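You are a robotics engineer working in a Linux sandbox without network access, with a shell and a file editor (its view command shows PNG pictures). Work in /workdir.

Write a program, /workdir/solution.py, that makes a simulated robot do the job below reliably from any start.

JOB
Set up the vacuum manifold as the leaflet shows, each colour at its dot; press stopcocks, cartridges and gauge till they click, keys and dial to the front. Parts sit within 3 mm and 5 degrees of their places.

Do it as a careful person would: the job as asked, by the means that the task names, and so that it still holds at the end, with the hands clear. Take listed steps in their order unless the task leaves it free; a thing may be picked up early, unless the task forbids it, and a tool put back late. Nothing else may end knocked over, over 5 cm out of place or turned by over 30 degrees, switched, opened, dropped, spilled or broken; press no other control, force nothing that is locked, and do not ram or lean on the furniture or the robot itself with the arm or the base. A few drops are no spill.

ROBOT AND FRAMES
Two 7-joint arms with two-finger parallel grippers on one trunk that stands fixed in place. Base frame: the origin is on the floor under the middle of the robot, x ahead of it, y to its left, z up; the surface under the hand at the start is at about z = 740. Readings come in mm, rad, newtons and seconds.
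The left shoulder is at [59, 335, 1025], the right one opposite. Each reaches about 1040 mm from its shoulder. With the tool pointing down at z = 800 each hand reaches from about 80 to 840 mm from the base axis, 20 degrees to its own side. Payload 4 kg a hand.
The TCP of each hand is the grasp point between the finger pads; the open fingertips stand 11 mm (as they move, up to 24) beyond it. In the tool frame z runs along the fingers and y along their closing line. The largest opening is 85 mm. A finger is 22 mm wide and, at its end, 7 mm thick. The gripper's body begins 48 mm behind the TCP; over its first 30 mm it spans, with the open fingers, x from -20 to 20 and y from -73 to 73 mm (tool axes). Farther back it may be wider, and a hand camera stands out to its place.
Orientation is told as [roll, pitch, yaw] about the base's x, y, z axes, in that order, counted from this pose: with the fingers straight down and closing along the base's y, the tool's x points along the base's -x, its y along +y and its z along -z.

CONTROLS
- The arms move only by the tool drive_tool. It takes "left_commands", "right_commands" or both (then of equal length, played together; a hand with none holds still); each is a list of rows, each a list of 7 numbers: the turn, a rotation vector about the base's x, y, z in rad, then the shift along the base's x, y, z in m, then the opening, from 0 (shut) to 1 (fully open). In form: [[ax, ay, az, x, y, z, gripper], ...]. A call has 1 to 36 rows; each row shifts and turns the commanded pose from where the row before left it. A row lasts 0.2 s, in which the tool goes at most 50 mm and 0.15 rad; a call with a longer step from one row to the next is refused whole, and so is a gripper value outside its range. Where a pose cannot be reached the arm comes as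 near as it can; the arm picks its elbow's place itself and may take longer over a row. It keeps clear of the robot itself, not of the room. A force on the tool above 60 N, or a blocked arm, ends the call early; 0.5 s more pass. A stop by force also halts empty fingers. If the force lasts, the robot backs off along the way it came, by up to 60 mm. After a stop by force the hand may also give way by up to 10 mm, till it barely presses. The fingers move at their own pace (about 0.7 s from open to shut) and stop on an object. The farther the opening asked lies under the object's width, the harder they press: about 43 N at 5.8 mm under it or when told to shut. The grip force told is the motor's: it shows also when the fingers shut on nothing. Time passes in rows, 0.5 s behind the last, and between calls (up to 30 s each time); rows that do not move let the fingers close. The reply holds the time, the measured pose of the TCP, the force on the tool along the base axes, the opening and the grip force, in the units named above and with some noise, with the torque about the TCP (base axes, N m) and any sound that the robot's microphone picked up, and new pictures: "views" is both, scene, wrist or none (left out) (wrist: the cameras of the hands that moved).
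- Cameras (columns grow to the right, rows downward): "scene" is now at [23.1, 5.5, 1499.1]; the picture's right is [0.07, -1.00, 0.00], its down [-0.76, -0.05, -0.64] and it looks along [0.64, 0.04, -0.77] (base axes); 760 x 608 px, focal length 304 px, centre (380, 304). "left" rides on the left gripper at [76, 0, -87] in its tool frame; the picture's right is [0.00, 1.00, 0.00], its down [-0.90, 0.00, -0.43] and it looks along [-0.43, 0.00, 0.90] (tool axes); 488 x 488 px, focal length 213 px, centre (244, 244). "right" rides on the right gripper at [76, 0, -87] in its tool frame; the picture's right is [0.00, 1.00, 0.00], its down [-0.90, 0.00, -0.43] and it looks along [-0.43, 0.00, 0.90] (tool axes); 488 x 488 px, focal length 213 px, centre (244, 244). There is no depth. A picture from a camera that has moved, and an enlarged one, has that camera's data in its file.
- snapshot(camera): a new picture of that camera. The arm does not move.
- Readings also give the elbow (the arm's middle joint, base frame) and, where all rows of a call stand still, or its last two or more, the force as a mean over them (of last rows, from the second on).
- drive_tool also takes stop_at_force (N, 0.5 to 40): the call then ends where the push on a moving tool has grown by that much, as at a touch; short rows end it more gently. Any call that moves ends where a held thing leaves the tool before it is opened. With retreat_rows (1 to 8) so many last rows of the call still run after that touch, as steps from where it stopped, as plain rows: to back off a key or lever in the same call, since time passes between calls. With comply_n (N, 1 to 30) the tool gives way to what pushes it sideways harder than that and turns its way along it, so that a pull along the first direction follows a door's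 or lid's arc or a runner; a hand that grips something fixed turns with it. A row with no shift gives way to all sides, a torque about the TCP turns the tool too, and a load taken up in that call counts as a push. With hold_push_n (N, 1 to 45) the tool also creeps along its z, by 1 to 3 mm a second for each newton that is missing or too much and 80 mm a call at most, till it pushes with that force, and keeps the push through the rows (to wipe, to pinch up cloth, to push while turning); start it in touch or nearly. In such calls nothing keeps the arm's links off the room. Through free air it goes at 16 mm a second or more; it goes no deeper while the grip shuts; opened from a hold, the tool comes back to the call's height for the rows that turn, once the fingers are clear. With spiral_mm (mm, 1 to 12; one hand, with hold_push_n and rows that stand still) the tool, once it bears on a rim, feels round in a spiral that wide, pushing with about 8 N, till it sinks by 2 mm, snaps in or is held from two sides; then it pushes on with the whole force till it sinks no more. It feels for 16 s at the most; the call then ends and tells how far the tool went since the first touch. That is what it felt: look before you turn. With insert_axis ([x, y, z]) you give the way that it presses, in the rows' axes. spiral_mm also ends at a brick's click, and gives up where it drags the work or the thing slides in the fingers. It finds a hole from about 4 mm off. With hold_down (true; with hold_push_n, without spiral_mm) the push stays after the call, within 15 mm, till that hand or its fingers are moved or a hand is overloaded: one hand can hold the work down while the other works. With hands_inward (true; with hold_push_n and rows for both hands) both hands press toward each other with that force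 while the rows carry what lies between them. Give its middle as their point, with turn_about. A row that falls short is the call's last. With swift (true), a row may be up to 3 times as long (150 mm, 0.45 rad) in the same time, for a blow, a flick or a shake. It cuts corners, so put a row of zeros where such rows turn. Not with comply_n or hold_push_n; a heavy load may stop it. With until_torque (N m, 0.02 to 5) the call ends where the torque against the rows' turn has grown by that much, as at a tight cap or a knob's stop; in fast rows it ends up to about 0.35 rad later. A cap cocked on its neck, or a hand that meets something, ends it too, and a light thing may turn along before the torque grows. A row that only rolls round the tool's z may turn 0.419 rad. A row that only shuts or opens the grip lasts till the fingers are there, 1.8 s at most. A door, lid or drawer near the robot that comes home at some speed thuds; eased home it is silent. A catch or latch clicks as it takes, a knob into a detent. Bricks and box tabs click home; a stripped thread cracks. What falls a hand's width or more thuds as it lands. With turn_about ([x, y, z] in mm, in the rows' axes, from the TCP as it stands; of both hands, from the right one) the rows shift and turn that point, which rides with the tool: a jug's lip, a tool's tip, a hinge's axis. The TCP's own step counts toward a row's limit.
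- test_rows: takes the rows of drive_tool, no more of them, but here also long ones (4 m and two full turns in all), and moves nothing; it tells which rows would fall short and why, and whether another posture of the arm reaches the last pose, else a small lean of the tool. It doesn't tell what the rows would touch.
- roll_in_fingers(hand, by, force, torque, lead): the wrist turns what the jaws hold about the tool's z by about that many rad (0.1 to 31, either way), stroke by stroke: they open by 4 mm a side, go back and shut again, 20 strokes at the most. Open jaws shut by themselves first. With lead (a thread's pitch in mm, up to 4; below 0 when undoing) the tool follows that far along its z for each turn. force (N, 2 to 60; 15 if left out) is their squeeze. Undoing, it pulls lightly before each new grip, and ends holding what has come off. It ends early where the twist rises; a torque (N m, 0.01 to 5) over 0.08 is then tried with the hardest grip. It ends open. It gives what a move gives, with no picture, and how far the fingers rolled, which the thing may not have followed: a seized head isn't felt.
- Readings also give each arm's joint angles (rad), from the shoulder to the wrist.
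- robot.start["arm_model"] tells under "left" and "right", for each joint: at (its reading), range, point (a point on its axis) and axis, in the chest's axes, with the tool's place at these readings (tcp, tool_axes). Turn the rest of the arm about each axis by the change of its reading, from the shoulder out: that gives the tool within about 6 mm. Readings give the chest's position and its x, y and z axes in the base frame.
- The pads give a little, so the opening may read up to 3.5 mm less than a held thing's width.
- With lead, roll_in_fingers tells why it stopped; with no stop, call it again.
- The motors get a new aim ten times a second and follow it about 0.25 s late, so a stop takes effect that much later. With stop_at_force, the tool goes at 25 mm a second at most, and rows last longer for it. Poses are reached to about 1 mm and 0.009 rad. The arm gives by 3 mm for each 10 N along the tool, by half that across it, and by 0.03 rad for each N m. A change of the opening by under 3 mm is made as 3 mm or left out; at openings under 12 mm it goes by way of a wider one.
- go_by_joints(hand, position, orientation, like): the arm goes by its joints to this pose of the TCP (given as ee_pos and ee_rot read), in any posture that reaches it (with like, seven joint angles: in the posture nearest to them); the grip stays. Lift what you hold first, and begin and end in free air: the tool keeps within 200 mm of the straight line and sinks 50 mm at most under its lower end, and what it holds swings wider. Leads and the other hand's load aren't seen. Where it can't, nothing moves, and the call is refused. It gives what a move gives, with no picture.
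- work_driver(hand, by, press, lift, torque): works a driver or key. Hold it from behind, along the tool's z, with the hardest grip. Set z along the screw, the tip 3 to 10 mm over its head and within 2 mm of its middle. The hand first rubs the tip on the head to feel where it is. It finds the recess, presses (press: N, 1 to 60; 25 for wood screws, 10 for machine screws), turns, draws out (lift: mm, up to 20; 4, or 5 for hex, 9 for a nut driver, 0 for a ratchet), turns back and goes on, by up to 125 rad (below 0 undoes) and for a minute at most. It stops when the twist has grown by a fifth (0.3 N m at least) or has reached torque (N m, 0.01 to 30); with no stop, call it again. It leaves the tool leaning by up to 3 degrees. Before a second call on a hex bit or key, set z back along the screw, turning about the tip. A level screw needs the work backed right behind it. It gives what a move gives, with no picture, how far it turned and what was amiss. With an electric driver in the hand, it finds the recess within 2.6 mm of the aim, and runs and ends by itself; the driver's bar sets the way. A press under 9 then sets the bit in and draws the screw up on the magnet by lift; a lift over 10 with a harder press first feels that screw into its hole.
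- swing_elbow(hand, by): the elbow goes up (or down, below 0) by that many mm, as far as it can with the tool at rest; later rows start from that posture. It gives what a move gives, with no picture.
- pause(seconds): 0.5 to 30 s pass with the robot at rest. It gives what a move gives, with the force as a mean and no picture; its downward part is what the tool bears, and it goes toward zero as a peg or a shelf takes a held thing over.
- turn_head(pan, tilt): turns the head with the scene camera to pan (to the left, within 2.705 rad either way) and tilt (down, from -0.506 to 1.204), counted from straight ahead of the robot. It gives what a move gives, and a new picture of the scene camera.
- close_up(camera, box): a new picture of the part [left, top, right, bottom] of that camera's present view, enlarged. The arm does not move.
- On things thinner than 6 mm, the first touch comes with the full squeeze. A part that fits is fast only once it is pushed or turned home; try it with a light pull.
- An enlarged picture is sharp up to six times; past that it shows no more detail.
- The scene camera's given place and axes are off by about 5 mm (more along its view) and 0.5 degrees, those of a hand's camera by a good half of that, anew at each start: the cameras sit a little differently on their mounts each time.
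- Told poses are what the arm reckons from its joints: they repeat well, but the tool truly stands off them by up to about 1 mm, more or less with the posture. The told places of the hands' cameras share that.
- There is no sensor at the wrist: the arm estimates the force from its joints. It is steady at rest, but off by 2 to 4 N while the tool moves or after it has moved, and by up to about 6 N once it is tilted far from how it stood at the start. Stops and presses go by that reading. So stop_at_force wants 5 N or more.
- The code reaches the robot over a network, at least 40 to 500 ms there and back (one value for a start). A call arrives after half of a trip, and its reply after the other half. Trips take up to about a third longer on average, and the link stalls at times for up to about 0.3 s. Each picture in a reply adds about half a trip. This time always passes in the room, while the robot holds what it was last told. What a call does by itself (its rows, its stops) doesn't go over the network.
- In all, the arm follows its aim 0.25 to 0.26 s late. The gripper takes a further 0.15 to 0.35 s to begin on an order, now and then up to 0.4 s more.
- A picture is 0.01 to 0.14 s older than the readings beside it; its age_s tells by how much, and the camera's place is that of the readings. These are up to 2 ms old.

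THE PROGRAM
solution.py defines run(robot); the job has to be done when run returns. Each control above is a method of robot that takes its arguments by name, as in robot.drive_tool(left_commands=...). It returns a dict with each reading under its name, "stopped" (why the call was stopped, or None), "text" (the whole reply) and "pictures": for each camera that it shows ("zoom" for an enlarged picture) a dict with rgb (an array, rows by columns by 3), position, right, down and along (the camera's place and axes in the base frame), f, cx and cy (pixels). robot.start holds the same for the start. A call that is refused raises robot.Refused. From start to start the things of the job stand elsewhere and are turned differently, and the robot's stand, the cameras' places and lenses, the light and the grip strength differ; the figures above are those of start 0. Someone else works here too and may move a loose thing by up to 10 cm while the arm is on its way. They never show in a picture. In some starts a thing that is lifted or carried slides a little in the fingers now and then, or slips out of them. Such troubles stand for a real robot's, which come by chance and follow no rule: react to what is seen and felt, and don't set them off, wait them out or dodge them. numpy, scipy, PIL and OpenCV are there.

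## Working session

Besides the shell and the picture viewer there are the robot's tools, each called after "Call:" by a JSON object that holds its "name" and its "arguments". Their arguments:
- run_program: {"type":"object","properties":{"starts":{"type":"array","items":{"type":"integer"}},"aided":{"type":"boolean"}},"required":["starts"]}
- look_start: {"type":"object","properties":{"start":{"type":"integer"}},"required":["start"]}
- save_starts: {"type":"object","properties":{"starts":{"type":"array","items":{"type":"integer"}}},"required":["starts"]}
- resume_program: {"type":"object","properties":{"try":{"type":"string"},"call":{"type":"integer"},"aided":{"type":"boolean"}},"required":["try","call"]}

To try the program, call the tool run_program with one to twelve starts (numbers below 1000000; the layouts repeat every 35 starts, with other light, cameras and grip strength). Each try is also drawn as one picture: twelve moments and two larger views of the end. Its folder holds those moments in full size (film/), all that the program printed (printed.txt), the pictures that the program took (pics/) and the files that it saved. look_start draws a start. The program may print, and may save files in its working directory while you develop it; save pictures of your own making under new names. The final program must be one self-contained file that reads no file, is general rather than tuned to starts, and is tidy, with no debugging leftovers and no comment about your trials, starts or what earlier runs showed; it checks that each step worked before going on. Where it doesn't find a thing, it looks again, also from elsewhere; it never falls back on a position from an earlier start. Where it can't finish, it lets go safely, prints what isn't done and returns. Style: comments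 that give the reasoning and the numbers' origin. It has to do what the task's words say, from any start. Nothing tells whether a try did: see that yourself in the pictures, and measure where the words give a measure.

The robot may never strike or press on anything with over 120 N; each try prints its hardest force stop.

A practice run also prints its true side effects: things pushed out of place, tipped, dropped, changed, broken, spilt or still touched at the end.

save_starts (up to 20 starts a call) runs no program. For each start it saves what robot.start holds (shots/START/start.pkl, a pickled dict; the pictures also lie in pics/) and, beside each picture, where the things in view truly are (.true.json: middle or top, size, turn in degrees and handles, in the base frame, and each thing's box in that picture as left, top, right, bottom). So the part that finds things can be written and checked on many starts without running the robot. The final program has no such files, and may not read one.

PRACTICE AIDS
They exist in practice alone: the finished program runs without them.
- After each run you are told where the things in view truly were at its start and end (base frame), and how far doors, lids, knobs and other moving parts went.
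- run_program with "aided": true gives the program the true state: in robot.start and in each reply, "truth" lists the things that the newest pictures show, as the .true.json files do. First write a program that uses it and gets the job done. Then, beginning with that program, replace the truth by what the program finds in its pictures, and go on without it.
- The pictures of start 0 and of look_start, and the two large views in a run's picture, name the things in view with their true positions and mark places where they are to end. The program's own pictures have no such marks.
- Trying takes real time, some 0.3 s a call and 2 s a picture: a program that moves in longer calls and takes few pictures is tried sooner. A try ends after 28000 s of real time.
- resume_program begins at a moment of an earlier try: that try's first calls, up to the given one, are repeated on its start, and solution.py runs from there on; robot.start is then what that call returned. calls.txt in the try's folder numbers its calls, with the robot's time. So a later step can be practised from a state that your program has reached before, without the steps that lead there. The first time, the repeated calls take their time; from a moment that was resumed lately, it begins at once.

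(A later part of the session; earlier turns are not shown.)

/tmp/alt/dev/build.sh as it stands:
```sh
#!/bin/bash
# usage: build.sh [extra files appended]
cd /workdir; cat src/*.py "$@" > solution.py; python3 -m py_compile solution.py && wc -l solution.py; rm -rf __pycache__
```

```bash
cd /workdir && cat src/a_geometry.py src/b_models.py
```

```text
"""Sets up the vacuum manifold: vials, chamber, plate, stopcocks, gauge and cartridges.

Every thing is modelled by boxes and cylinders. The head's camera finds the things by their
colours, and a hand's camera measures each by its edges just before it is taken or something is
put into it. A part's height in the fingers is felt on the rim of its seat, and its click is
listened for. Each part is measured again in its place; whatever goes wrong on the way raises
Trouble, and the part is tried anew from wherever that has left it.
"""
import itertools
from collections import namedtuple
from contextlib import contextmanager
from functools import lru_cache

import cv2
import numpy as np
from scipy.ndimage import maximum_filter, minimum_filter
from scipy.optimize import linear_sum_assignment
from scipy.spatial.transform import Rotation

# ------------------------------------------------------------------ geometry
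# Lengths are in mm; a pose is a 4 x 4 matrix, or a stack of them.

X, Y, Z = np.eye(3)
rad = np.radians


def pose(shift=(0, 0, 0), turn=(0, 0, 0)):
    """The pose with this origin and this rotation vector."""
    shift, turn = np.broadcast_arrays(np.asarray(shift, float), np.asarray(turn, float))
    out = np.zeros(shift.shape[:-1] + (4, 4))
    rotation = Rotation.from_rotvec(turn.reshape(-1, 3).copy()).as_matrix()
    out[..., :3, :3] = rotation.reshape(shift.shape + (3,))
    out[..., :3, 3] = shift
    out[..., 3, 3] = 1
    return out


def spin(angle, axis=Z):
    return pose(turn=np.multiply.outer(angle, axis))


def origin(at):
    return at[..., :3, 3]


def rotvec(at):
    return Rotation.from_matrix(at[..., :3, :3]).as_rotvec()


def heading(at):
    return np.arctan2(at[..., 1, 0], at[..., 0, 0])


def attitude(at):
    """The pose's rotation alone."""
    return pose(-origin(at)) @ at


def tilt(at):
    return np.arccos(np.clip(at[..., 2, 2], -1, 1))


def carry(at, points):
    return np.asarray(points, float) @ at[..., :3, :3].swapaxes(-1, -2) + (
        origin(at) if at.ndim == 2 else origin(at)[..., None, :])


def raised(at, height):
    return pose(np.multiply.outer(height, Z)) @ at


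def norm(v):
    return np.linalg.norm(v, axis=-1)


def unit(v):
    return v / np.maximum(norm(v), 1e-12)[..., None]


def dot(a, b):
    return (a * b).sum(-1)


def wrapped(angle):
    return (angle + np.pi) % (2 * np.pi) - np.pi


def circle(count):
    return np.arange(count) * 2 * np.pi / count


inv = np.linalg.inv

# Paints as they look on a level surface once the table is balanced to its own value.
PAINTS = {
    'table': (150, 140, 115), 'red': (180, 45, 40), 'yellow': (195, 155, 25),
    'green': (50, 125, 70), 'blue': (45, 80, 150), 'black': (38, 38, 38),
    'white': (205, 203, 195), 'slate': (62, 66, 72), 'grey': (120, 132, 130),
    'glass': (120, 142, 146), 'frost': (135, 138, 128), 'brass': (150, 110, 25),
    'hole': (70, 70, 68), 'hand': (45, 44, 42), 'any': (128, 128, 128)}
PAINT = {name: i for i, name in enumerate(PAINTS)}
RGB = np.array(list(PAINTS.values()), float)


class Shape:
    """A union of boxes and cylinders (along their own z), each with a paint."""

    def __init__(self, at, half, round_, paint):
        self.at, self.half, self.round, self.paint = at, half, round_, paint

    def __add__(self, other):
        return Shape(*(np.concatenate(pair) for pair in zip(self.fields(), other.fields())))

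    def __getitem__(self, which):
        return Shape(*(field[which] for field in self.fields()))

    def fields(self):
        return self.at, self.half, self.round, self.paint

    def moved(self, by):
        return Shape(by @ self.at, self.half, self.round, self.paint)

    def corners(self):
        """For each solid 32 points whose hull it fills."""
        a = np.arange(0.5, 32) * np.pi / 8
        drum = np.c_[np.cos(a), np.sin(a), np.repeat((-1, 1), 16)]
        unit_solids = np.where(self.round[:, None, None], drum, np.sign(drum))
        return carry(self.at, unit_solids * self.half[:, None])

    def distance(self, points):
        """Signed distance of each solid (rows) from each point (columns)."""
        q = abs((points - origin(self.at)[:, None]) @ self.at[:, :3, :3])
        radial = np.hypot(q[self.round, :, 0], q[self.round, :, 1])
        q[self.round, :, 0], q[self.round, :, 1] = radial, -np.inf
        q -= self.half[:, None]
        return norm(np.maximum(q, 0)) + np.minimum(q.max(-1), 0)

    def cast(self, eye, rays):
        """Depth, paint and expected colour of what each ray meets first."""
        axes = self.at[:, :3, :3]
        start = (eye - origin(self.at))[:, None] @ axes
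        way = rays @ axes + 1e-12
        a, b = (-self.half[:, None] - start) / way, (self.half[:, None] - start) / way
        enter, leave = np.minimum(a, b), np.maximum(a, b)
        s, w = start[self.round, :, :2], way[self.round, :, :2]
        middle = -dot(s, w) / dot(w, w)
        chord = middle ** 2 - (dot(s, s) - self.half[self.round, :1] ** 2) / dot(w, w)
        root = np.sqrt(np.maximum(chord, 0))
        enter[self.round, :, :2] = np.where(chord > 0, middle - root, np.inf)[..., None]
        leave[self.round, :, :2] = (middle + root)[..., None]
        depth = enter.max(-1)
        depth[(depth > leave.min(-1)) | (depth < 0)] = np.inf
        glass = self.paint == PAINT['glass']
        opaque = np.where(glass[:, None], np.inf, depth)
        ray, first = np.arange(len(rays)), opaque.argmin(0)
        hit = np.isfinite(opaque[first, ray])
        face = enter[first, ray].argmax(-1)
        # The light comes from above: upright faces are about 30 % darker.
        level = abs(axes[first, 2, face]) * (~self.round[first] | (face == 2))
        colour = np.where(hit[:, None], RGB[self.paint[first]] * (0.7 + 0.3 * level)[:, None],
                          RGB[PAINT['table']])
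        # Each pane lets about two thirds of what is behind it through.
        panes = (depth[glass] < opaque[first, ray]).sum(0)
        colour += (1 - 0.67 ** panes)[:, None] * (RGB[PAINT['glass']] - colour)
        paint = np.where(hit, self.paint[first], np.where(panes, PAINT['glass'], PAINT['table']))
        return np.where(hit, opaque[first, ray], depth.min(0)), paint, colour

    def outline(self, eye, step):
        """Points about `step` apart on all edges and silhouettes, their directions, and the
        radius with which the surface curves away from each."""
        points, ways, curves = [], [], []
        for at, half, round_, _ in zip(*self.fields()):
            lines = []
            if round_:
                count = int(np.clip(2 * np.pi * half[0] / step, 16, 90))
                a = circle(count)
                for z in (1, -1) if half[2] > 0.3 else (1,):
                    points.append(carry(at, np.c_[np.cos(a), np.sin(a), z + 0 * a] * half))
                    ways.append(np.c_[-np.sin(a), np.cos(a), 0 * a] @ at[:3, :3].T)
                    curves += [0] * count
                ex, ey, _ = (eye - origin(at)) @ at[:3, :3]
                wide = np.arccos(min(1, half[0] / max(np.hypot(ex, ey), 1e-9)))
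                for a in np.arctan2(ey, ex) + np.array([wide, -wide]):
                    lines.append((np.array([np.cos(a), np.sin(a), 0]), 2))
            else:
                for axis, a, b in itertools.product(range(3), (1, -1), (1, -1)):
                    lines.append((np.roll([0, a, b], axis), axis))
            for middle, axis in lines:
                count = int(min(2 * half[axis] / step, 60))
                along = np.linspace(-1, 1, 2 * count + 1)[1::2] * max(half[axis] - 1, 0)
                points.append(carry(at, middle * half + np.outer(along, np.eye(3)[axis])))
                ways.append(np.tile(at[:3, axis], (count, 1)))
                curves += [half[0] * round_] * count
        return np.vstack(points), np.vstack(ways), np.array(curves)

    def skin(self, step):
        """Points about `step` apart all over the surface."""
        points = []
        for at, half, round_, _ in zip(*self.fields()):
            ticks = [np.linspace(-1, 1, int(np.ceil(2 * h / step)) + 1) for h in half]
            q = np.stack(np.meshgrid(*ticks), -1).reshape(-1, 3)
            q = q[abs(q).max(1) == 1]
            if round_:
                q[:, :2] = unit(q[:, :2]) * abs(q[:, :2]).max(1, keepdims=True)
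            points.append(carry(at, q * half))
        return np.vstack(points)


def box(xs, ys, zs, paint, round_=False):
    span = np.array([xs, ys, zs], float)
    return Shape(pose(span.mean(1))[None], np.ptp(span, axis=1)[None] / 2,
                 np.array([round_]), np.array([PAINT[paint]]))


def rod(radius, zs, paint, x=0, y=0):
    return box((x - radius, x + radius), (y - radius, y + radius), zs, paint, round_=True)


def disc(radius, z, paint, x=0, y=0):
    return rod(radius, (z - 0.1, z + 0.05), paint, x, y)


def both(half):
    return -half, half


def union(shapes):
    return sum(shapes, box((0, 0), (0, 0), (0, 0), 'any')[:0])


# -------------------------------------------------------------------- things
# All sizes were measured on the parts. Each part has its origin under its middle (or at its
# tip), z up, and its front (dots, key, dial) toward -y.

TABLE_Z = 740
COLOURS = ('red', 'yellow', 'green', 'blue', 'black')     # the leaflet's order, from the left
STATION = {colour: -88.2 + 34 * i for i, colour in enumerate(COLOURS)}
GAUGE_STATION = 90
RACK_TOP = 15.5
# The racks by their lengths: the holes for stopcocks and gauge, and those for cartridges.
SLOTS = {273: [*(-100.2 + 42 * np.arange(5)), 111.8], 242: -84.0 + 42 * np.arange(5)}
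# How far a part goes into its seat: the height at which a miss stops it.
ENTRY = {'vial': 18, 'chamber': 7, 'plate': 5, 'stopcock': 7, 'gauge': 8.5, 'cartridge': 7}
PUSH_FITS = {'stopcock': 1.2, 'gauge': 1.2, 'cartridge': 3.3}   # how proud each stands till it clicks
ROUND = ('vial', 'cartridge')
LEAFLET_LEAN = rad(25)


def base_shape():
    shapes = [box(both(135), both(55), (0, 14), 'slate'),
              box(both(107.5), both(23.5), (14, 21), 'black'),
              box((-104.3, 66), both(15), (21, 39), 'white'),
              box((135, 155), (16, 24), (3, 11), 'any')]
    for colour, x in STATION.items():
        shapes += [disc(9.2, 39, 'hole', x), disc(7.9, 14.3, 'white', x, -42),
                   disc(6, 14.4, colour, x, -42)]
    return union(shapes)


def chamber_shape():
    # The rim shows about three times as strongly as a wall, so it counts as two more panes.
    return union(wall for zs in ((0, 70), (69.8, 70), (69.8, 70)) for side in (1, -1) for wall in (
        box(both(113), (24 * side, 29 * side), zs, 'glass'),
        box((108 * side, 113 * side), both(24), zs, 'glass')))


def plate_shape():
    shapes = [box(both(113), both(29), (5, 17), 'white'), box(both(107), both(23), (0, 5), 'any'),
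              rod(8.6, (17, 28), 'brass', GAUGE_STATION), disc(6, 28, 'any', GAUGE_STATION)]
    for colour, x in STATION.items():
        shapes += [rod(6.5, (17, 26), colour, x), disc(4.5, 26, 'any', x),
                   disc(4.8, 17.2, colour, x, -20.6)]
    return union(shapes)


def vial_shape(colour):
    # The thick round glass scatters what is behind it, so it looks frosted.
    return union([rod(9, (0, 28.1), 'frost'), rod(9.07, (28.1, 46.1), colour), rod(9, (46.1, 52.3), 'frost')])


def stopcock_shape(colour):
    return union([rod(2.9, (0, 7.7), 'any'), rod(6.8, (7.7, 23.6), 'white'),
                  rod(6.8, (23.6, 32.5), colour), disc(4.5, 32.5, 'any'),
                  box(both(2), (-16.8, -10.1), (9.9, 25.3), colour),
                  rod(3.3, (6, 10.1), colour).moved(pose(17.3 * Z, np.pi / 2 * X))])


def cartridge_shape(colour):
    return union([rod(2.9, (0, 8.4), 'any'), rod(7.9, (8.4, 24.2), 'white'), rod(7.7, (24.2, 37.1), 'frost'),
                  rod(7.85, (37.1, 53.1), colour), rod(7.7, (53.1, 59.5), 'frost'),
                  rod(10.45, (59.5, 62.5), colour), disc(6, 62.5, 'frost')])


def gauge_shape():
    facing_front = pose((0, 0, 43.6), (np.pi / 2, 0, 0))
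    case = rod(22, both(8), 'black') + disc(20, 8, 'white')
    return union([rod(4.8, (0, 8.5), 'any'), rod(8.2, (8.5, 16.5), 'brass'),
                  rod(3.7, (16.5, 22), 'any'), case.moved(facing_front)])


def rack_shape(length):
    return union([box(both(length / 2), both(24.6), (0, RACK_TOP), 'grey')]
                 + [disc(3.8, RACK_TOP, 'hole', x) for x in SLOTS[length][:5]])


def leaflet_shape():
    # An A3 board that leans back; only its white margin is of one colour.
    margin = [box(both(211), (0, 3), (0, 10), 'white')] + [
        box((202 * side, 211 * side), (0, 3), (10, 120), 'white') for side in (1, -1)]
    print_ = box(both(202), (0, 3), (10, 120), 'any') + box(both(211), (0, 3), (120, 298), 'any')
    return union(margin + [print_]).moved(spin(-LEAFLET_LEAN, X))


def finger_reach(width):
    """How far the fingertips stand beyond the TCP: they swing on 57.5 mm links."""
    return np.sqrt(57.5 ** 2 - (width / 2 - 5.5) ** 2) - 33


def fingers_shape(width):
    tip, gap = finger_reach(width), width / 2
    return union(part for side in (1, -1) for part in (
        box(both(11), (side * gap, side * (gap + 7.5)), (tip - 38, tip), 'hand'),
        box(both(7), (side * (gap + 7.5), side * (gap + 14)), (tip - 45, tip - 6.5), 'hand')))


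def wrist_shape(width):
    """The hand behind the fingers: knuckles, links, body, plug, camera, wrist."""
    tip, gap = finger_reach(width), width / 2
    knuckles = [box(both(19.5), (side * gap, side * (gap + 34)), (-60, tip - 40), 'hand')
                for side in (1, -1)]
    return union(knuckles + [
        box(both(20), both(73), (-90, tip - 62), 'hand'), rod(38, (-130, -78), 'hand'),
        box((-56, -30), both(22), (-128, -79), 'hand'), box((62, 102), both(17), (-122, -92), 'hand'),
        box((0, 100), both(46), (-190, -130), 'hand'), rod(47, (-350, -130), 'hand')])


class Thing:
    """Something in the room. While it is not `found`, `at` is where it was last."""

    def __init__(self, kind, shape, colour=None, at=None):
        self.kind, self.shape, self.colour = kind, shape, colour
        self.name = f'{colour} {kind}' if colour else kind
        self.found, self.at = at is not None, np.eye(4) if at is None else at
        self.host = None        # what it stands in, if it is not loose
        self.home = None        # the rack's slot that it came from

    def copy(self, shape=None):
        """A stand-in to try poses with."""
        other = Thing(self.kind, shape or self.shape, self.colour, self.at)
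        other.host = self.host
        return other

    @property
    def known(self):
        return self.found and (self.host is None or self.host.known)

    @property
    def seen(self):
        """Whether it has been found before."""
        return self.at[2, 3] > 0

    @property
    def small(self):
        return self.size < 100

    @property
    def fallen(self):
        return tilt(self.at) > rad(30)

    @property
    def placed(self):
        return self.shape.moved(self.at)

    @property
    def middle(self):
        corners = self.shape.corners().reshape(-1, 3)
        return carry(self.at, (corners.min(0) + corners.max(0)) / 2)

    @property
    def size(self):
        return np.ptp(self.shape.corners().reshape(-1, 3), axis=0).max()

    @property
    def height(self):
        return self.shape.corners()[..., 2].max()

    @property
    def root(self):
        return self.host.root if self.host else self

    def stances(self, tilt_, step):
        """Ways to come to rest at this tilt, turned so that its ends are 2 `step` mm apart from one
        to the next. The middle is over the origin, and the lowest point level with it or sunk."""
        headings = circle(int(np.pi / 2 * self.size / step))
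        rolls = circle(1 if self.kind in ROUND or tilt_ % np.pi == 0 else 4)
        poses = (spin(headings)[:, None] @ spin(tilt_, Y) @ spin(rolls)).reshape(-1, 4, 4)
        corners = carry(poses, self.shape.corners().reshape(-1, 3))
        poses = pose(-np.c_[(corners.min(1) + corners.max(1))[:, :2] / 2, corners[..., 2].min(1)]) @ poses
        return np.vstack([raised(poses, -depth) for depth in self.depths(tilt_ == 0)])

    def depths(self, upright):
        """How far it may be sunk into what it rests on: a tip stands only in a hole."""
        if not upright or not self.small:
            return [0]
        return [ENTRY[self.kind]] + [0] * (self.kind not in PUSH_FITS)

    def rests_on(self, other):
        return self is other or (self.host is not None and self.host.rests_on(other))


class Seat:
    """A place for a part: a pose in a host's frame, or on the table if there is no host.
    `turns` is the number of equally good ways round."""

    def __init__(self, host, local, turns=1, clicks=False):
        self.host, self.local, self.turns, self.clicks = host, local, turns, clicks

    @property
    def at(self):
        return self.host.at @ self.local if self.host else self.local

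    @property
    def frame(self):
        """What the seat is measured by: its host, unless that is small or of glass."""
        return self.host.host if self.host and self.host.kind in ('chamber', 'stopcock') else self.host

    @property
    def poses(self):
        return self.at @ spin(circle(self.turns))

    def nearest(self, at):
        """The way round that is closest to this pose."""
        return min(self.poses, key=lambda goal: norm(rotvec(inv(goal) @ at)))
```

```bash
cd /workdir && dev/build.sh dev/debug.py && timeout 400 python3 dev/tfall.py 2>&1 | tail -12; cat src/c_vision.py
```

```text
2306 solution.py
027 yellow stopcock True [ 0.7 -1.9  0.1] tilt 92.1 6s
028 yellow stopcock True [1.6 0.6 0.1] tilt 89.7 6s
029 red cartridge True [-1.5  0.2  0.3] tilt 87.8 3s
030 red stopcock True [ 1.3 -1.3  0.5] tilt 89.4 7s

# -------------------------------------------------------------------- vision
# Things are first found by their colours (search), then measured by their edges (fit).

def evidence_table():
    """How much a pixel's label speaks for (+1) or against (-1) the paint expected there."""
    table = 2 * np.eye(len(PAINT)) - 1
    for paint, label, worth in (
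            ('brass', 'yellow', 1), ('blue', 'slate', -0.5), ('frost', 'glass', 1),
            ('frost', 'grey', 0.5), ('frost', 'white', 0), ('frost', 'table', -0.5),
            ('glass', 'grey', 0.5), ('glass', 'white', 0), ('white', 'glass', 0.5),
            ('white', 'grey', 0.2), ('grey', 'glass', 0.5), ('grey', 'slate', 0.5),
            ('black', 'slate', 0.7), ('black', 'grey', -0.5), ('slate', 'black', 0.7),
            ('slate', 'grey', 0.4), ('slate', 'glass', 0), ('hand', 'black', 1),
            ('hand', 'slate', 1), ('hole', 'black', 1), ('hole', 'slate', 1)):
        table[PAINT[paint], PAINT[label]] = worth
    table[PAINT['any']] = table[:, PAINT['any']] = 0
    return table.astype(np.float32)


EVIDENCE = evidence_table()


def classify(rgb):
    """Labels each pixel. Ratios of channels are used, since shade leaves them alone."""
    r, g, b = np.moveaxis(np.log(cv2.GaussianBlur(rgb, (0, 0), 0.8) + 8), -1, 0)
    redder, bluer = r - g, b - g
    hue = np.degrees(np.arctan2(bluer + 0.04, redder))
    vivid = np.hypot(redder, bluer + 0.04) > 0.33      # the table has 0.16, the paints 0.7 up
    cool = bluer - redder + 0.25                       # table 0, glass 0.1, racks 0.25, blue 0.7 up
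    light = np.exp(g) - 8
    rules = (('red', vivid & (abs(hue) < 45)), ('yellow', vivid & (abs(hue + 80) <= 35)),
             ('green', vivid & (abs(hue + 150) < 35)), ('blue', (cool > 0.58) & (hue > 90)),
             ('table', (cool < 0.055) & (light > 50)), ('black', light < 50),
             ('slate', light < 88), ('white', light > 168), ('glass', cool < 0.18))
    return np.select([rule for _, rule in rules], [PAINT[name] for name, _ in rules],
                     PAINT['grey']).astype(np.uint8)


class Camera:
    """What is known of a camera beyond its told place: its mount's error and colour cast."""

    def __init__(self, shift, turn):
        self.doubt = np.diag([shift] * 3 + [rad(turn)] * 3)
        self.mount = np.eye(4)
        self.gain = np.ones(3)


class View:
    """One picture. `blind` is the part of the robot that may stand in it."""

    def __init__(self, picture, camera, blind):
        self.camera, self.blind = camera, blind
        self.raw = cv2.GaussianBlur(np.asarray(picture['rgb'], np.float32), (0, 0), 0.8)
        self.size = np.array(self.raw.shape[1::-1])
        axes = np.array([picture['right'], picture['down'], picture['along']]).T
        self.told = pose(picture['position'], Rotation.from_matrix(axes).as_rotvec())
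        self.focal = float(picture['f'])
        self.centre = np.array([picture['cx'], picture['cy']], float) - 0.5
        self.rgb = self.labels = None

    @property
    def at(self):
        return self.told @ self.camera.mount

    def pixel(self, points):
        q = (points - origin(self.at)) @ self.at[:3, :3]
        return self.centre + self.focal * q[..., :2] / np.maximum(q[..., 2:], 1)

    def rays(self, pixels):
        q = (pixels - self.centre) / self.focal
        return unit(np.concatenate([q, np.ones_like(q[..., :1])], -1)) @ self.at[:3, :3].T

    def on_level(self, pixels, z):
        rays = self.rays(pixels)
        return origin(self.at) + rays * (z - self.at[2, 3]) / np.minimum(rays[..., 2:], -1e-3)

    def inside(self, pixels):
        return ((pixels > 3) & (pixels < self.size - 4)).all(-1)

    def shows(self, thing):
        """Whether the thing can be measured here. A vial seen along its axis is all but invisible,
        and from close by the chamber shows one end only, through its own glass."""
        sight = thing.middle - origin(self.at)
        if thing.kind == 'vial' and abs(unit(sight) @ thing.at[:3, 2]) > np.cos(rad(18)):
            return False
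        return self.inside(self.pixel(thing.middle)) and (thing.kind != 'chamber' or norm(sight) > 180)

    def scale(self, point):
        """Pixels per mm at this point."""
        return self.focal / max((point - origin(self.at)) @ self.at[:3, 2], 1)

    def within(self, shape, low, high):
        """The solids that may show between these two pixels."""
        q = self.pixel(shape.corners())
        return shape[((q.max(1) > low) & (q.min(1) < high)).all(-1)]

    def balance(self, scene):
        """Takes out exposure and colour cast, by the table and the white things in view."""
        q = np.stack(np.meshgrid(*np.linspace(4, self.size - 5, 36).T), -1).reshape(-1, 2)
        _, paint, expected = (scene + self.blind).cast(origin(self.at), self.rays(q))
        seen = self.raw[q[:, 1].astype(int), q[:, 0].astype(int)] + 1
        table = (paint == PAINT['table']) & in_area(self.on_level(q, TABLE_Z), WORK_AREA)
        white = (paint == PAINT['white']) & (expected[:, 1] > 190)
        for known in (table, table | white):
            if known.sum() > 100:
                self.camera.gain = np.median(expected[known] / seen[known], 0)
                break
        self.rgb = self.raw * self.camera.gain.astype(np.float32)
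        self.labels = classify(self.rgb)
        return self

    def unexplained(self, known):
        """The labels, with all wiped that the known solids account for."""
        labels = np.pad(self.labels[1:-1, 1:-1], 1, constant_values=PAINT['any'])
        known = self.within(known + self.blind, 0, self.size)
        for paint in np.unique(known.paint):
            cover = np.zeros_like(labels)
            for corners in known[known.paint == paint].corners():
                if ((corners - origin(self.at)) @ self.at[:3, 2]).min() > 5:
                    hull = cv2.convexHull(self.pixel(corners).astype(np.int32))
                    cv2.fillConvexPoly(cover, hull, 1)
            cover = cv2.dilate(cover, np.ones((5, 5), np.uint8)) > 0
            if paint != PAINT['hand']:
                cover &= (EVIDENCE[paint] > 0)[labels]
            labels[cover] = PAINT['any']
        return labels

    def favour(self, pixels, paint, behind):
        """How much these pixels speak for (+1) or against (-1) this paint, as against the paints
        `behind` it. A sheen spoils a dark paint's label, so its contrast counts for a third."""
        label, rgb = (picture[pixels[:, 1], pixels[:, 0]] for picture in (self.labels, self.rgb))
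        # The fingers may show 1.5 mm off their model.
        fingers = Shape(self.blind.at, self.blind.half + 1.5, self.blind.round, self.blind.paint)
        near = np.isfinite(fingers.cast(origin(self.at), self.rays(pixels))[0])
        against = np.maximum(EVIDENCE[behind, label], np.where(near, EVIDENCE[PAINT['hand'], label], -1))
        contrast = np.zeros(len(pixels))
        for other in set(behind[~near]) - {PAINT['any']}:
            over = behind == other
            ground = np.median(rgb[over & ~near], 0)
            step = RGB[paint] - ground      # a sheen leaves a good quarter of this
            contrast[over] = (rgb[over] - ground - step / 4) @ step / (step @ step + 1600)
        return (EVIDENCE[paint, label] - against + 2 * np.where(near, np.minimum(contrast, 0), contrast)) / 3

    def sharpness(self, pixels, behind):
        """How much each of a grid of pixels speaks for (+0.5) or against (-0.5) an edge: a step by
        a quarter in brightness from its neighbours, where the paints `behind` it have none."""
        shade = np.log(self.rgb[pixels[..., 1], pixels[..., 0]] + 20)
        step = norm(maximum_filter(shade, (3, 3, 1)) - minimum_filter(shade, (3, 3, 1))) / np.sqrt(3)
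        return (np.minimum(step / 0.25, 1) - 0.5) * (maximum_filter(behind, 5) == minimum_filter(behind, 5))


WORK_AREA = np.array([(300, -450), (960, 680)])     # what the hands can serve well


def in_area(points, area, inset=0):
    return ((points[..., :2] > area[0] + inset) & (points[..., :2] < area[1] - inset)).all(-1)


def table_area(view):
    """The near right and far left corners of the table top, as far as the hands reach. It is the
    largest patch of its colour, and stands square to the robot."""
    points = np.stack(np.meshgrid(np.arange(100, 1300, 5), np.arange(-800, 1000, 5), [TABLE_Z]), -1)[:, :, 0]
    labels = cv2.remap(view.labels, view.pixel(points).astype(np.float32), None, cv2.INTER_NEAREST,
                       borderValue=PAINT['any'])
    mask = cv2.morphologyEx(np.uint8(labels == PAINT['table']), cv2.MORPH_OPEN, np.ones((5, 5)))
    _, patches = cv2.connectedComponents(mask, connectivity=4)
    top = points[patches == np.bincount(patches[patches > 0], minlength=1).argmax(), :2]
    # A hundredth of the top is left out on each side, against stray pixels; that is 10 to 15 mm.
    low, high = np.percentile(top, (1, 99), axis=0) + [[-10], [10]]
    return np.array([np.minimum(low, WORK_AREA[0]), (WORK_AREA[1, 0], max(high[1], WORK_AREA[1, 1]))])


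def template(view, thing, at):
    """Points on what shows of the thing and on the table round it, with their paints.
    Each paint has the same say; but a part's own colour has as much as all the others, and a
    big thing's small colour marks share one."""
    shape, eye = thing.shape.moved(at), origin(view.at)
    rng = np.random.default_rng(0)
    solid = np.resize(np.flatnonzero(shape.paint != PAINT['hole']), 900)
    aims, luck = rng.uniform(-1, 1, (900, 3)), rng.random(900)
    # A third of the aims stray up to 7 mm outside, and some of those past a long thing's ends.
    aims[:, 0] = np.where((luck < 0.05) & (shape.half[solid, 0] > 100), np.sign(aims[:, 0]), aims[:, 0])
    aims *= shape.half[solid] + 7 * (luck[:, None] < 0.35)
    aims = carry(shape.at[solid], aims[:, None])[:, 0]
    rays = unit(aims - eye)
    depth, paint, _ = shape.cast(eye, rays)
    depth = np.where(np.isfinite(depth), depth, (TABLE_Z - eye[2]) / np.minimum(rays[:, 2], -1e-3))
    mute = [PAINT['any'], PAINT['hole']] + [PAINT['table']] * (thing.host is not None)
    own, marks = PAINT.get(thing.colour), [PAINT[colour] for colour in COLOURS[:4]]
    group = np.where(np.isin(paint, marks) & (paint != own), -1, paint)
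    kinds = [p for p in np.unique(group) if (group == p).sum() > 5 and p not in mute]
    if own in kinds and len(kinds) > 1:
        kinds = [p for other in kinds if other != own for p in (own, other)]
    # The paints take turns, so that the first few points already tell a lot.
    pools = {p: itertools.cycle(np.flatnonzero(group == p)) for p in kinds}
    order = np.array([next(pools[p]) for p in itertools.islice(itertools.cycle(kinds), 140)], int)
    return (eye + rays * depth[:, None])[order] - origin(at), paint[order]


def matches(view, labels, thing, stances, places, slack=0):
    """The best of all stances (poses), each shifted to all places, as (score, pose), best first.
    A score runs from -1 to 1 and is 0 for what is hidden. A paint may show `slack` mm off its
    place. Most places are dropped after a few points."""
    paints = np.unique([*thing.shape.paint, PAINT['table']])
    reach = np.ones((2 * int(slack * view.scale(places.mean(0))) + 1,) * 2, np.uint8)
    worth = np.array([cv2.dilate(EVIDENCE[paint][labels], reach) for paint in paints])
    results = []
    for stance in stances:
        points, paint = template(view, thing, pose(places.mean(0)) @ stance)
        layer = np.searchsorted(paints, paint)
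        spots, total = places + origin(stance), np.zeros(len(places))
        for a, b in ((0, 10), (10, 26), (26, 60), (60, None)):
            keep = np.argsort(-total, kind='stable')[:max(len(total) // 6, 60) if a else None]
            spots, total = spots[keep], total[keep]
            q = np.clip(np.rint(view.pixel(spots[:, None] + points[a:b])), 0, view.size - 1).astype(int)
            total += worth[layer[a:b], q[..., 1], q[..., 0]].sum(1)
        results += zip(total / max(len(points), 1), pose(spots) @ attitude(stance))
    return sorted(results, key=lambda result: -result[0])


def search(view, labels, thing, stances, places, step):
    """The best (score, pose), for places `step` mm apart. The five best matches that differ
    are gone over again more finely."""
    leads = []
    for _, at in matches(view, labels, thing, stances, places, 0.8 * step):
        if len(leads) < 5 and all(norm(origin(at) - origin(lead)) > 15 or
                                  norm(rotvec(at @ inv(lead))) > 0.3 for lead in leads):
            leads.append(at)
    turns = spin(rad(sorted(np.arange(-6, 7, 1.5), key=abs) if not thing.small else [0]))
    return max((matches(view, labels, thing, turns @ attitude(at), grid(origin(at), 2 * step, 1))[0]
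                for at in leads), key=lambda result: result[0])


def grid(centre, radius, step):
    ticks = np.arange(-(radius // step), radius // step + 1) * step
    offsets = np.stack(np.meshgrid(ticks, ticks, [0.0]), -1).reshape(-1, 3)
    offsets = offsets[np.argsort(norm(offsets), kind='stable')]     # ties go to the middle
    return centre + offsets[norm(offsets) <= radius * 1.05]


# Points of a thing's model, the normals (in the camera's frame) of the planes through the eye in
# which they were seen, their worth, and the worth of all that were looked for.
Sighting = namedtuple('Sighting', 'view thing points normals worth sought')


def edges(view, thing, others, span):
    """Looks for the thing's edges within `span` pixels of where they are expected."""
    eye, shape, scale = origin(view.at), thing.placed, view.scale(origin(thing.at))
    points, ways, curves = shape.outline(eye, 4 / scale)
    q = view.pixel(points)
    points, ways, curves, q = (a[view.inside(q)] for a in (points, ways, curves, q))
    if not len(q):
        return Sighting(view, thing, points, points, np.zeros(0), 0)
    along = unit(view.pixel(points + 0.01 * ways) - q)
    across = along[:, ::-1] * (-1, 1)
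    # An edge counts if nothing hides it and its two sides should differ in colour.
    scene = shape + view.within(others + view.blind, q.min(0) - 2, q.max(0) + 2)
    depth, paint, colour = (np.split(a, 2) for a in scene.cast(
        eye, view.rays(np.vstack([q + 1.5 * across, q - 1.5 * across]))))
    contrast = colour[0] - colour[1]
    bulge = np.sqrt(3 * curves / scale) / np.maximum(norm(np.cross(ways, unit(points - eye))), 0.1)
    use = ((np.minimum(*depth) > norm(points - eye) - 1 - 5 / scale - bulge) & (norm(contrast) > 10)
           & ~np.isin(paint, [PAINT['any'], PAINT['hand']]).any(0))
    # Glass bends and mirrors what is behind it: of such things only a band's edges, and a flat
    # pane's against the table, are quite as modelled.
    plain = (np.isin(paint, PAINT.get(thing.colour)).any(0)
             | np.isin(paint, [PAINT['table'], PAINT['glass']]).all(0))
    worth = use * np.where(plain | (thing.kind not in ('vial', 'chamber')), 1, 0.15)
    # Points on parallel edges err alike, so each direction counts as 20 readings at the most.
    direction = abs(ways @ thing.at[:3, :3]).argmax(1)
    worth *= 20 / np.maximum(np.bincount(direction, worth, 3), 20)[direction]
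    points, q, along, across, contrast, worth = (
        a[use] for a in (points, q, along, across, contrast, worth))
    if not len(q):
        return Sighting(view, thing, points, points, worth, 0)
    steps = np.arange(-span - 1, span + 2)
    line = q[:, None] + steps[:, None] * across[:, None]
    profile = sum(cv2.remap(view.rgb, (line + k * along[:, None]).astype(np.float32), None,
                            cv2.INTER_LINEAR, borderMode=cv2.BORDER_REPLICATE)
                  for k in (-1.2, 0, 1.2)) / 3
    slope = np.gradient(dot(profile, unit(contrast)[:, None]), axis=1)[:, 1:-1]
    before, here, after = slope[:, :-2], slope[:, 1:-1], slope[:, 2:]
    merit = np.where((here >= before) & (here >= after), np.sqrt(np.maximum(here, 0)), 0)
    pick = np.arange(len(q)), (merit * np.exp(-(steps[2:-2] / span) ** 2 / 0.72)).argmax(1)
    before, here, after = before[pick], here[pick], after[pick]
    offset = steps[2:-2][pick[1]] + np.clip(
        0.5 * (before - after) / np.minimum(before - 2 * here + after, -1e-6), -0.5, 0.5)
    seen = (merit[pick] > 0) & (here > np.maximum(1, 0.04 * norm(contrast)))
    q = q + offset[:, None] * across
    normals = unit(np.cross(view.rays(q), view.rays(q + along)))
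    return Sighting(view, thing, carry(inv(thing.at), points[seen]), normals[seen] @ view.at[:3, :3],
                    worth[seen], worth.sum())


def freedom(at, slides, turns, about=None):
    """The small motions open to a thing, as columns in its own frame; each is given in the
    room's axes, as long as it is likely to be."""
    lever = np.zeros(3) if about is None else origin(at) - about
    columns = [(s, np.zeros(3)) for s in slides] + [(np.cross(w, lever), w) for w in turns]
    return (np.array(columns, float) @ at[:3, :3]).reshape(-1, 6).T


def fit(views, loose, others, spans, cameras=(), leads=()):
    """Moves the loose things ({thing: freedom}) and the cameras' mounts till the models' edges
    lie on the pictures'. Each round looks for them anew, unless they are given as `leads`.
    Gives for each thing the share of its edges found within 1.5 pixels."""
    motions = {**loose, **{camera: camera.doubt for camera in cameras}}
    ends = np.cumsum([0] + [m.shape[1] for m in motions.values()])
    cells = {key: slice(a, b) for key, a, b in zip(motions, ends, ends[1:])}
    starts = {key: key.at if key in loose else key.mount for key in motions}
    state = np.zeros(ends[-1])
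    for span in spans:
        sightings = leads or [
            edges(view, thing, union([others] + [t.placed for t in loose if t is not thing]), span)
            for view, thing in itertools.product(views, loose)]
        for _ in range(4):
            # Gauss-Newton with Cauchy weights; a reading is good to a sixth of the span.
            stiffness, pull = np.eye(len(state)), -state
            tally = {thing: np.zeros(2) for thing in loose}
            for view, thing, points, normals, worth, sought in sightings:
                link = inv(view.at) @ thing.at
                seen = carry(link, points)
                normals = normals * (view.focal / np.maximum(seen[:, 2:], 1))
                miss, own = dot(seen, normals), normals @ link[:3, :3]
                slopes = np.zeros((len(miss), len(state)))
                slopes[:, cells[thing]] = np.c_[own, np.cross(points, own)] @ loose[thing]
                if view.camera in cells:
                    slopes[:, cells[view.camera]] = -np.c_[
                        normals, np.cross(seen, normals)] @ view.camera.doubt
                weight = worth / ((span / 6) ** 2 + miss ** 2)
                stiffness += slopes.T * weight @ slopes
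                pull = pull - slopes.T @ (weight * miss)
                tally[thing] += worth[abs(miss) < 1.5].sum(), sought
            state = state + np.linalg.solve(stiffness, pull)
            for key, motion in motions.items():
                moved = starts[key] @ pose(*np.split(motion @ state[cells[key]], 2))
                setattr(key, 'at' if key in loose else 'mount', moved)
    return {thing: found / max(sought, 10) for thing, (found, sought) in tally.items()}
```

```bash
cd /workdir && cp -r src /tmp/src_047 && df -h /workdir | tail -1 && du -sh runs
```

```text
/dev/vda        252G  7.2G   74G   9% /
5.6G	runs
```

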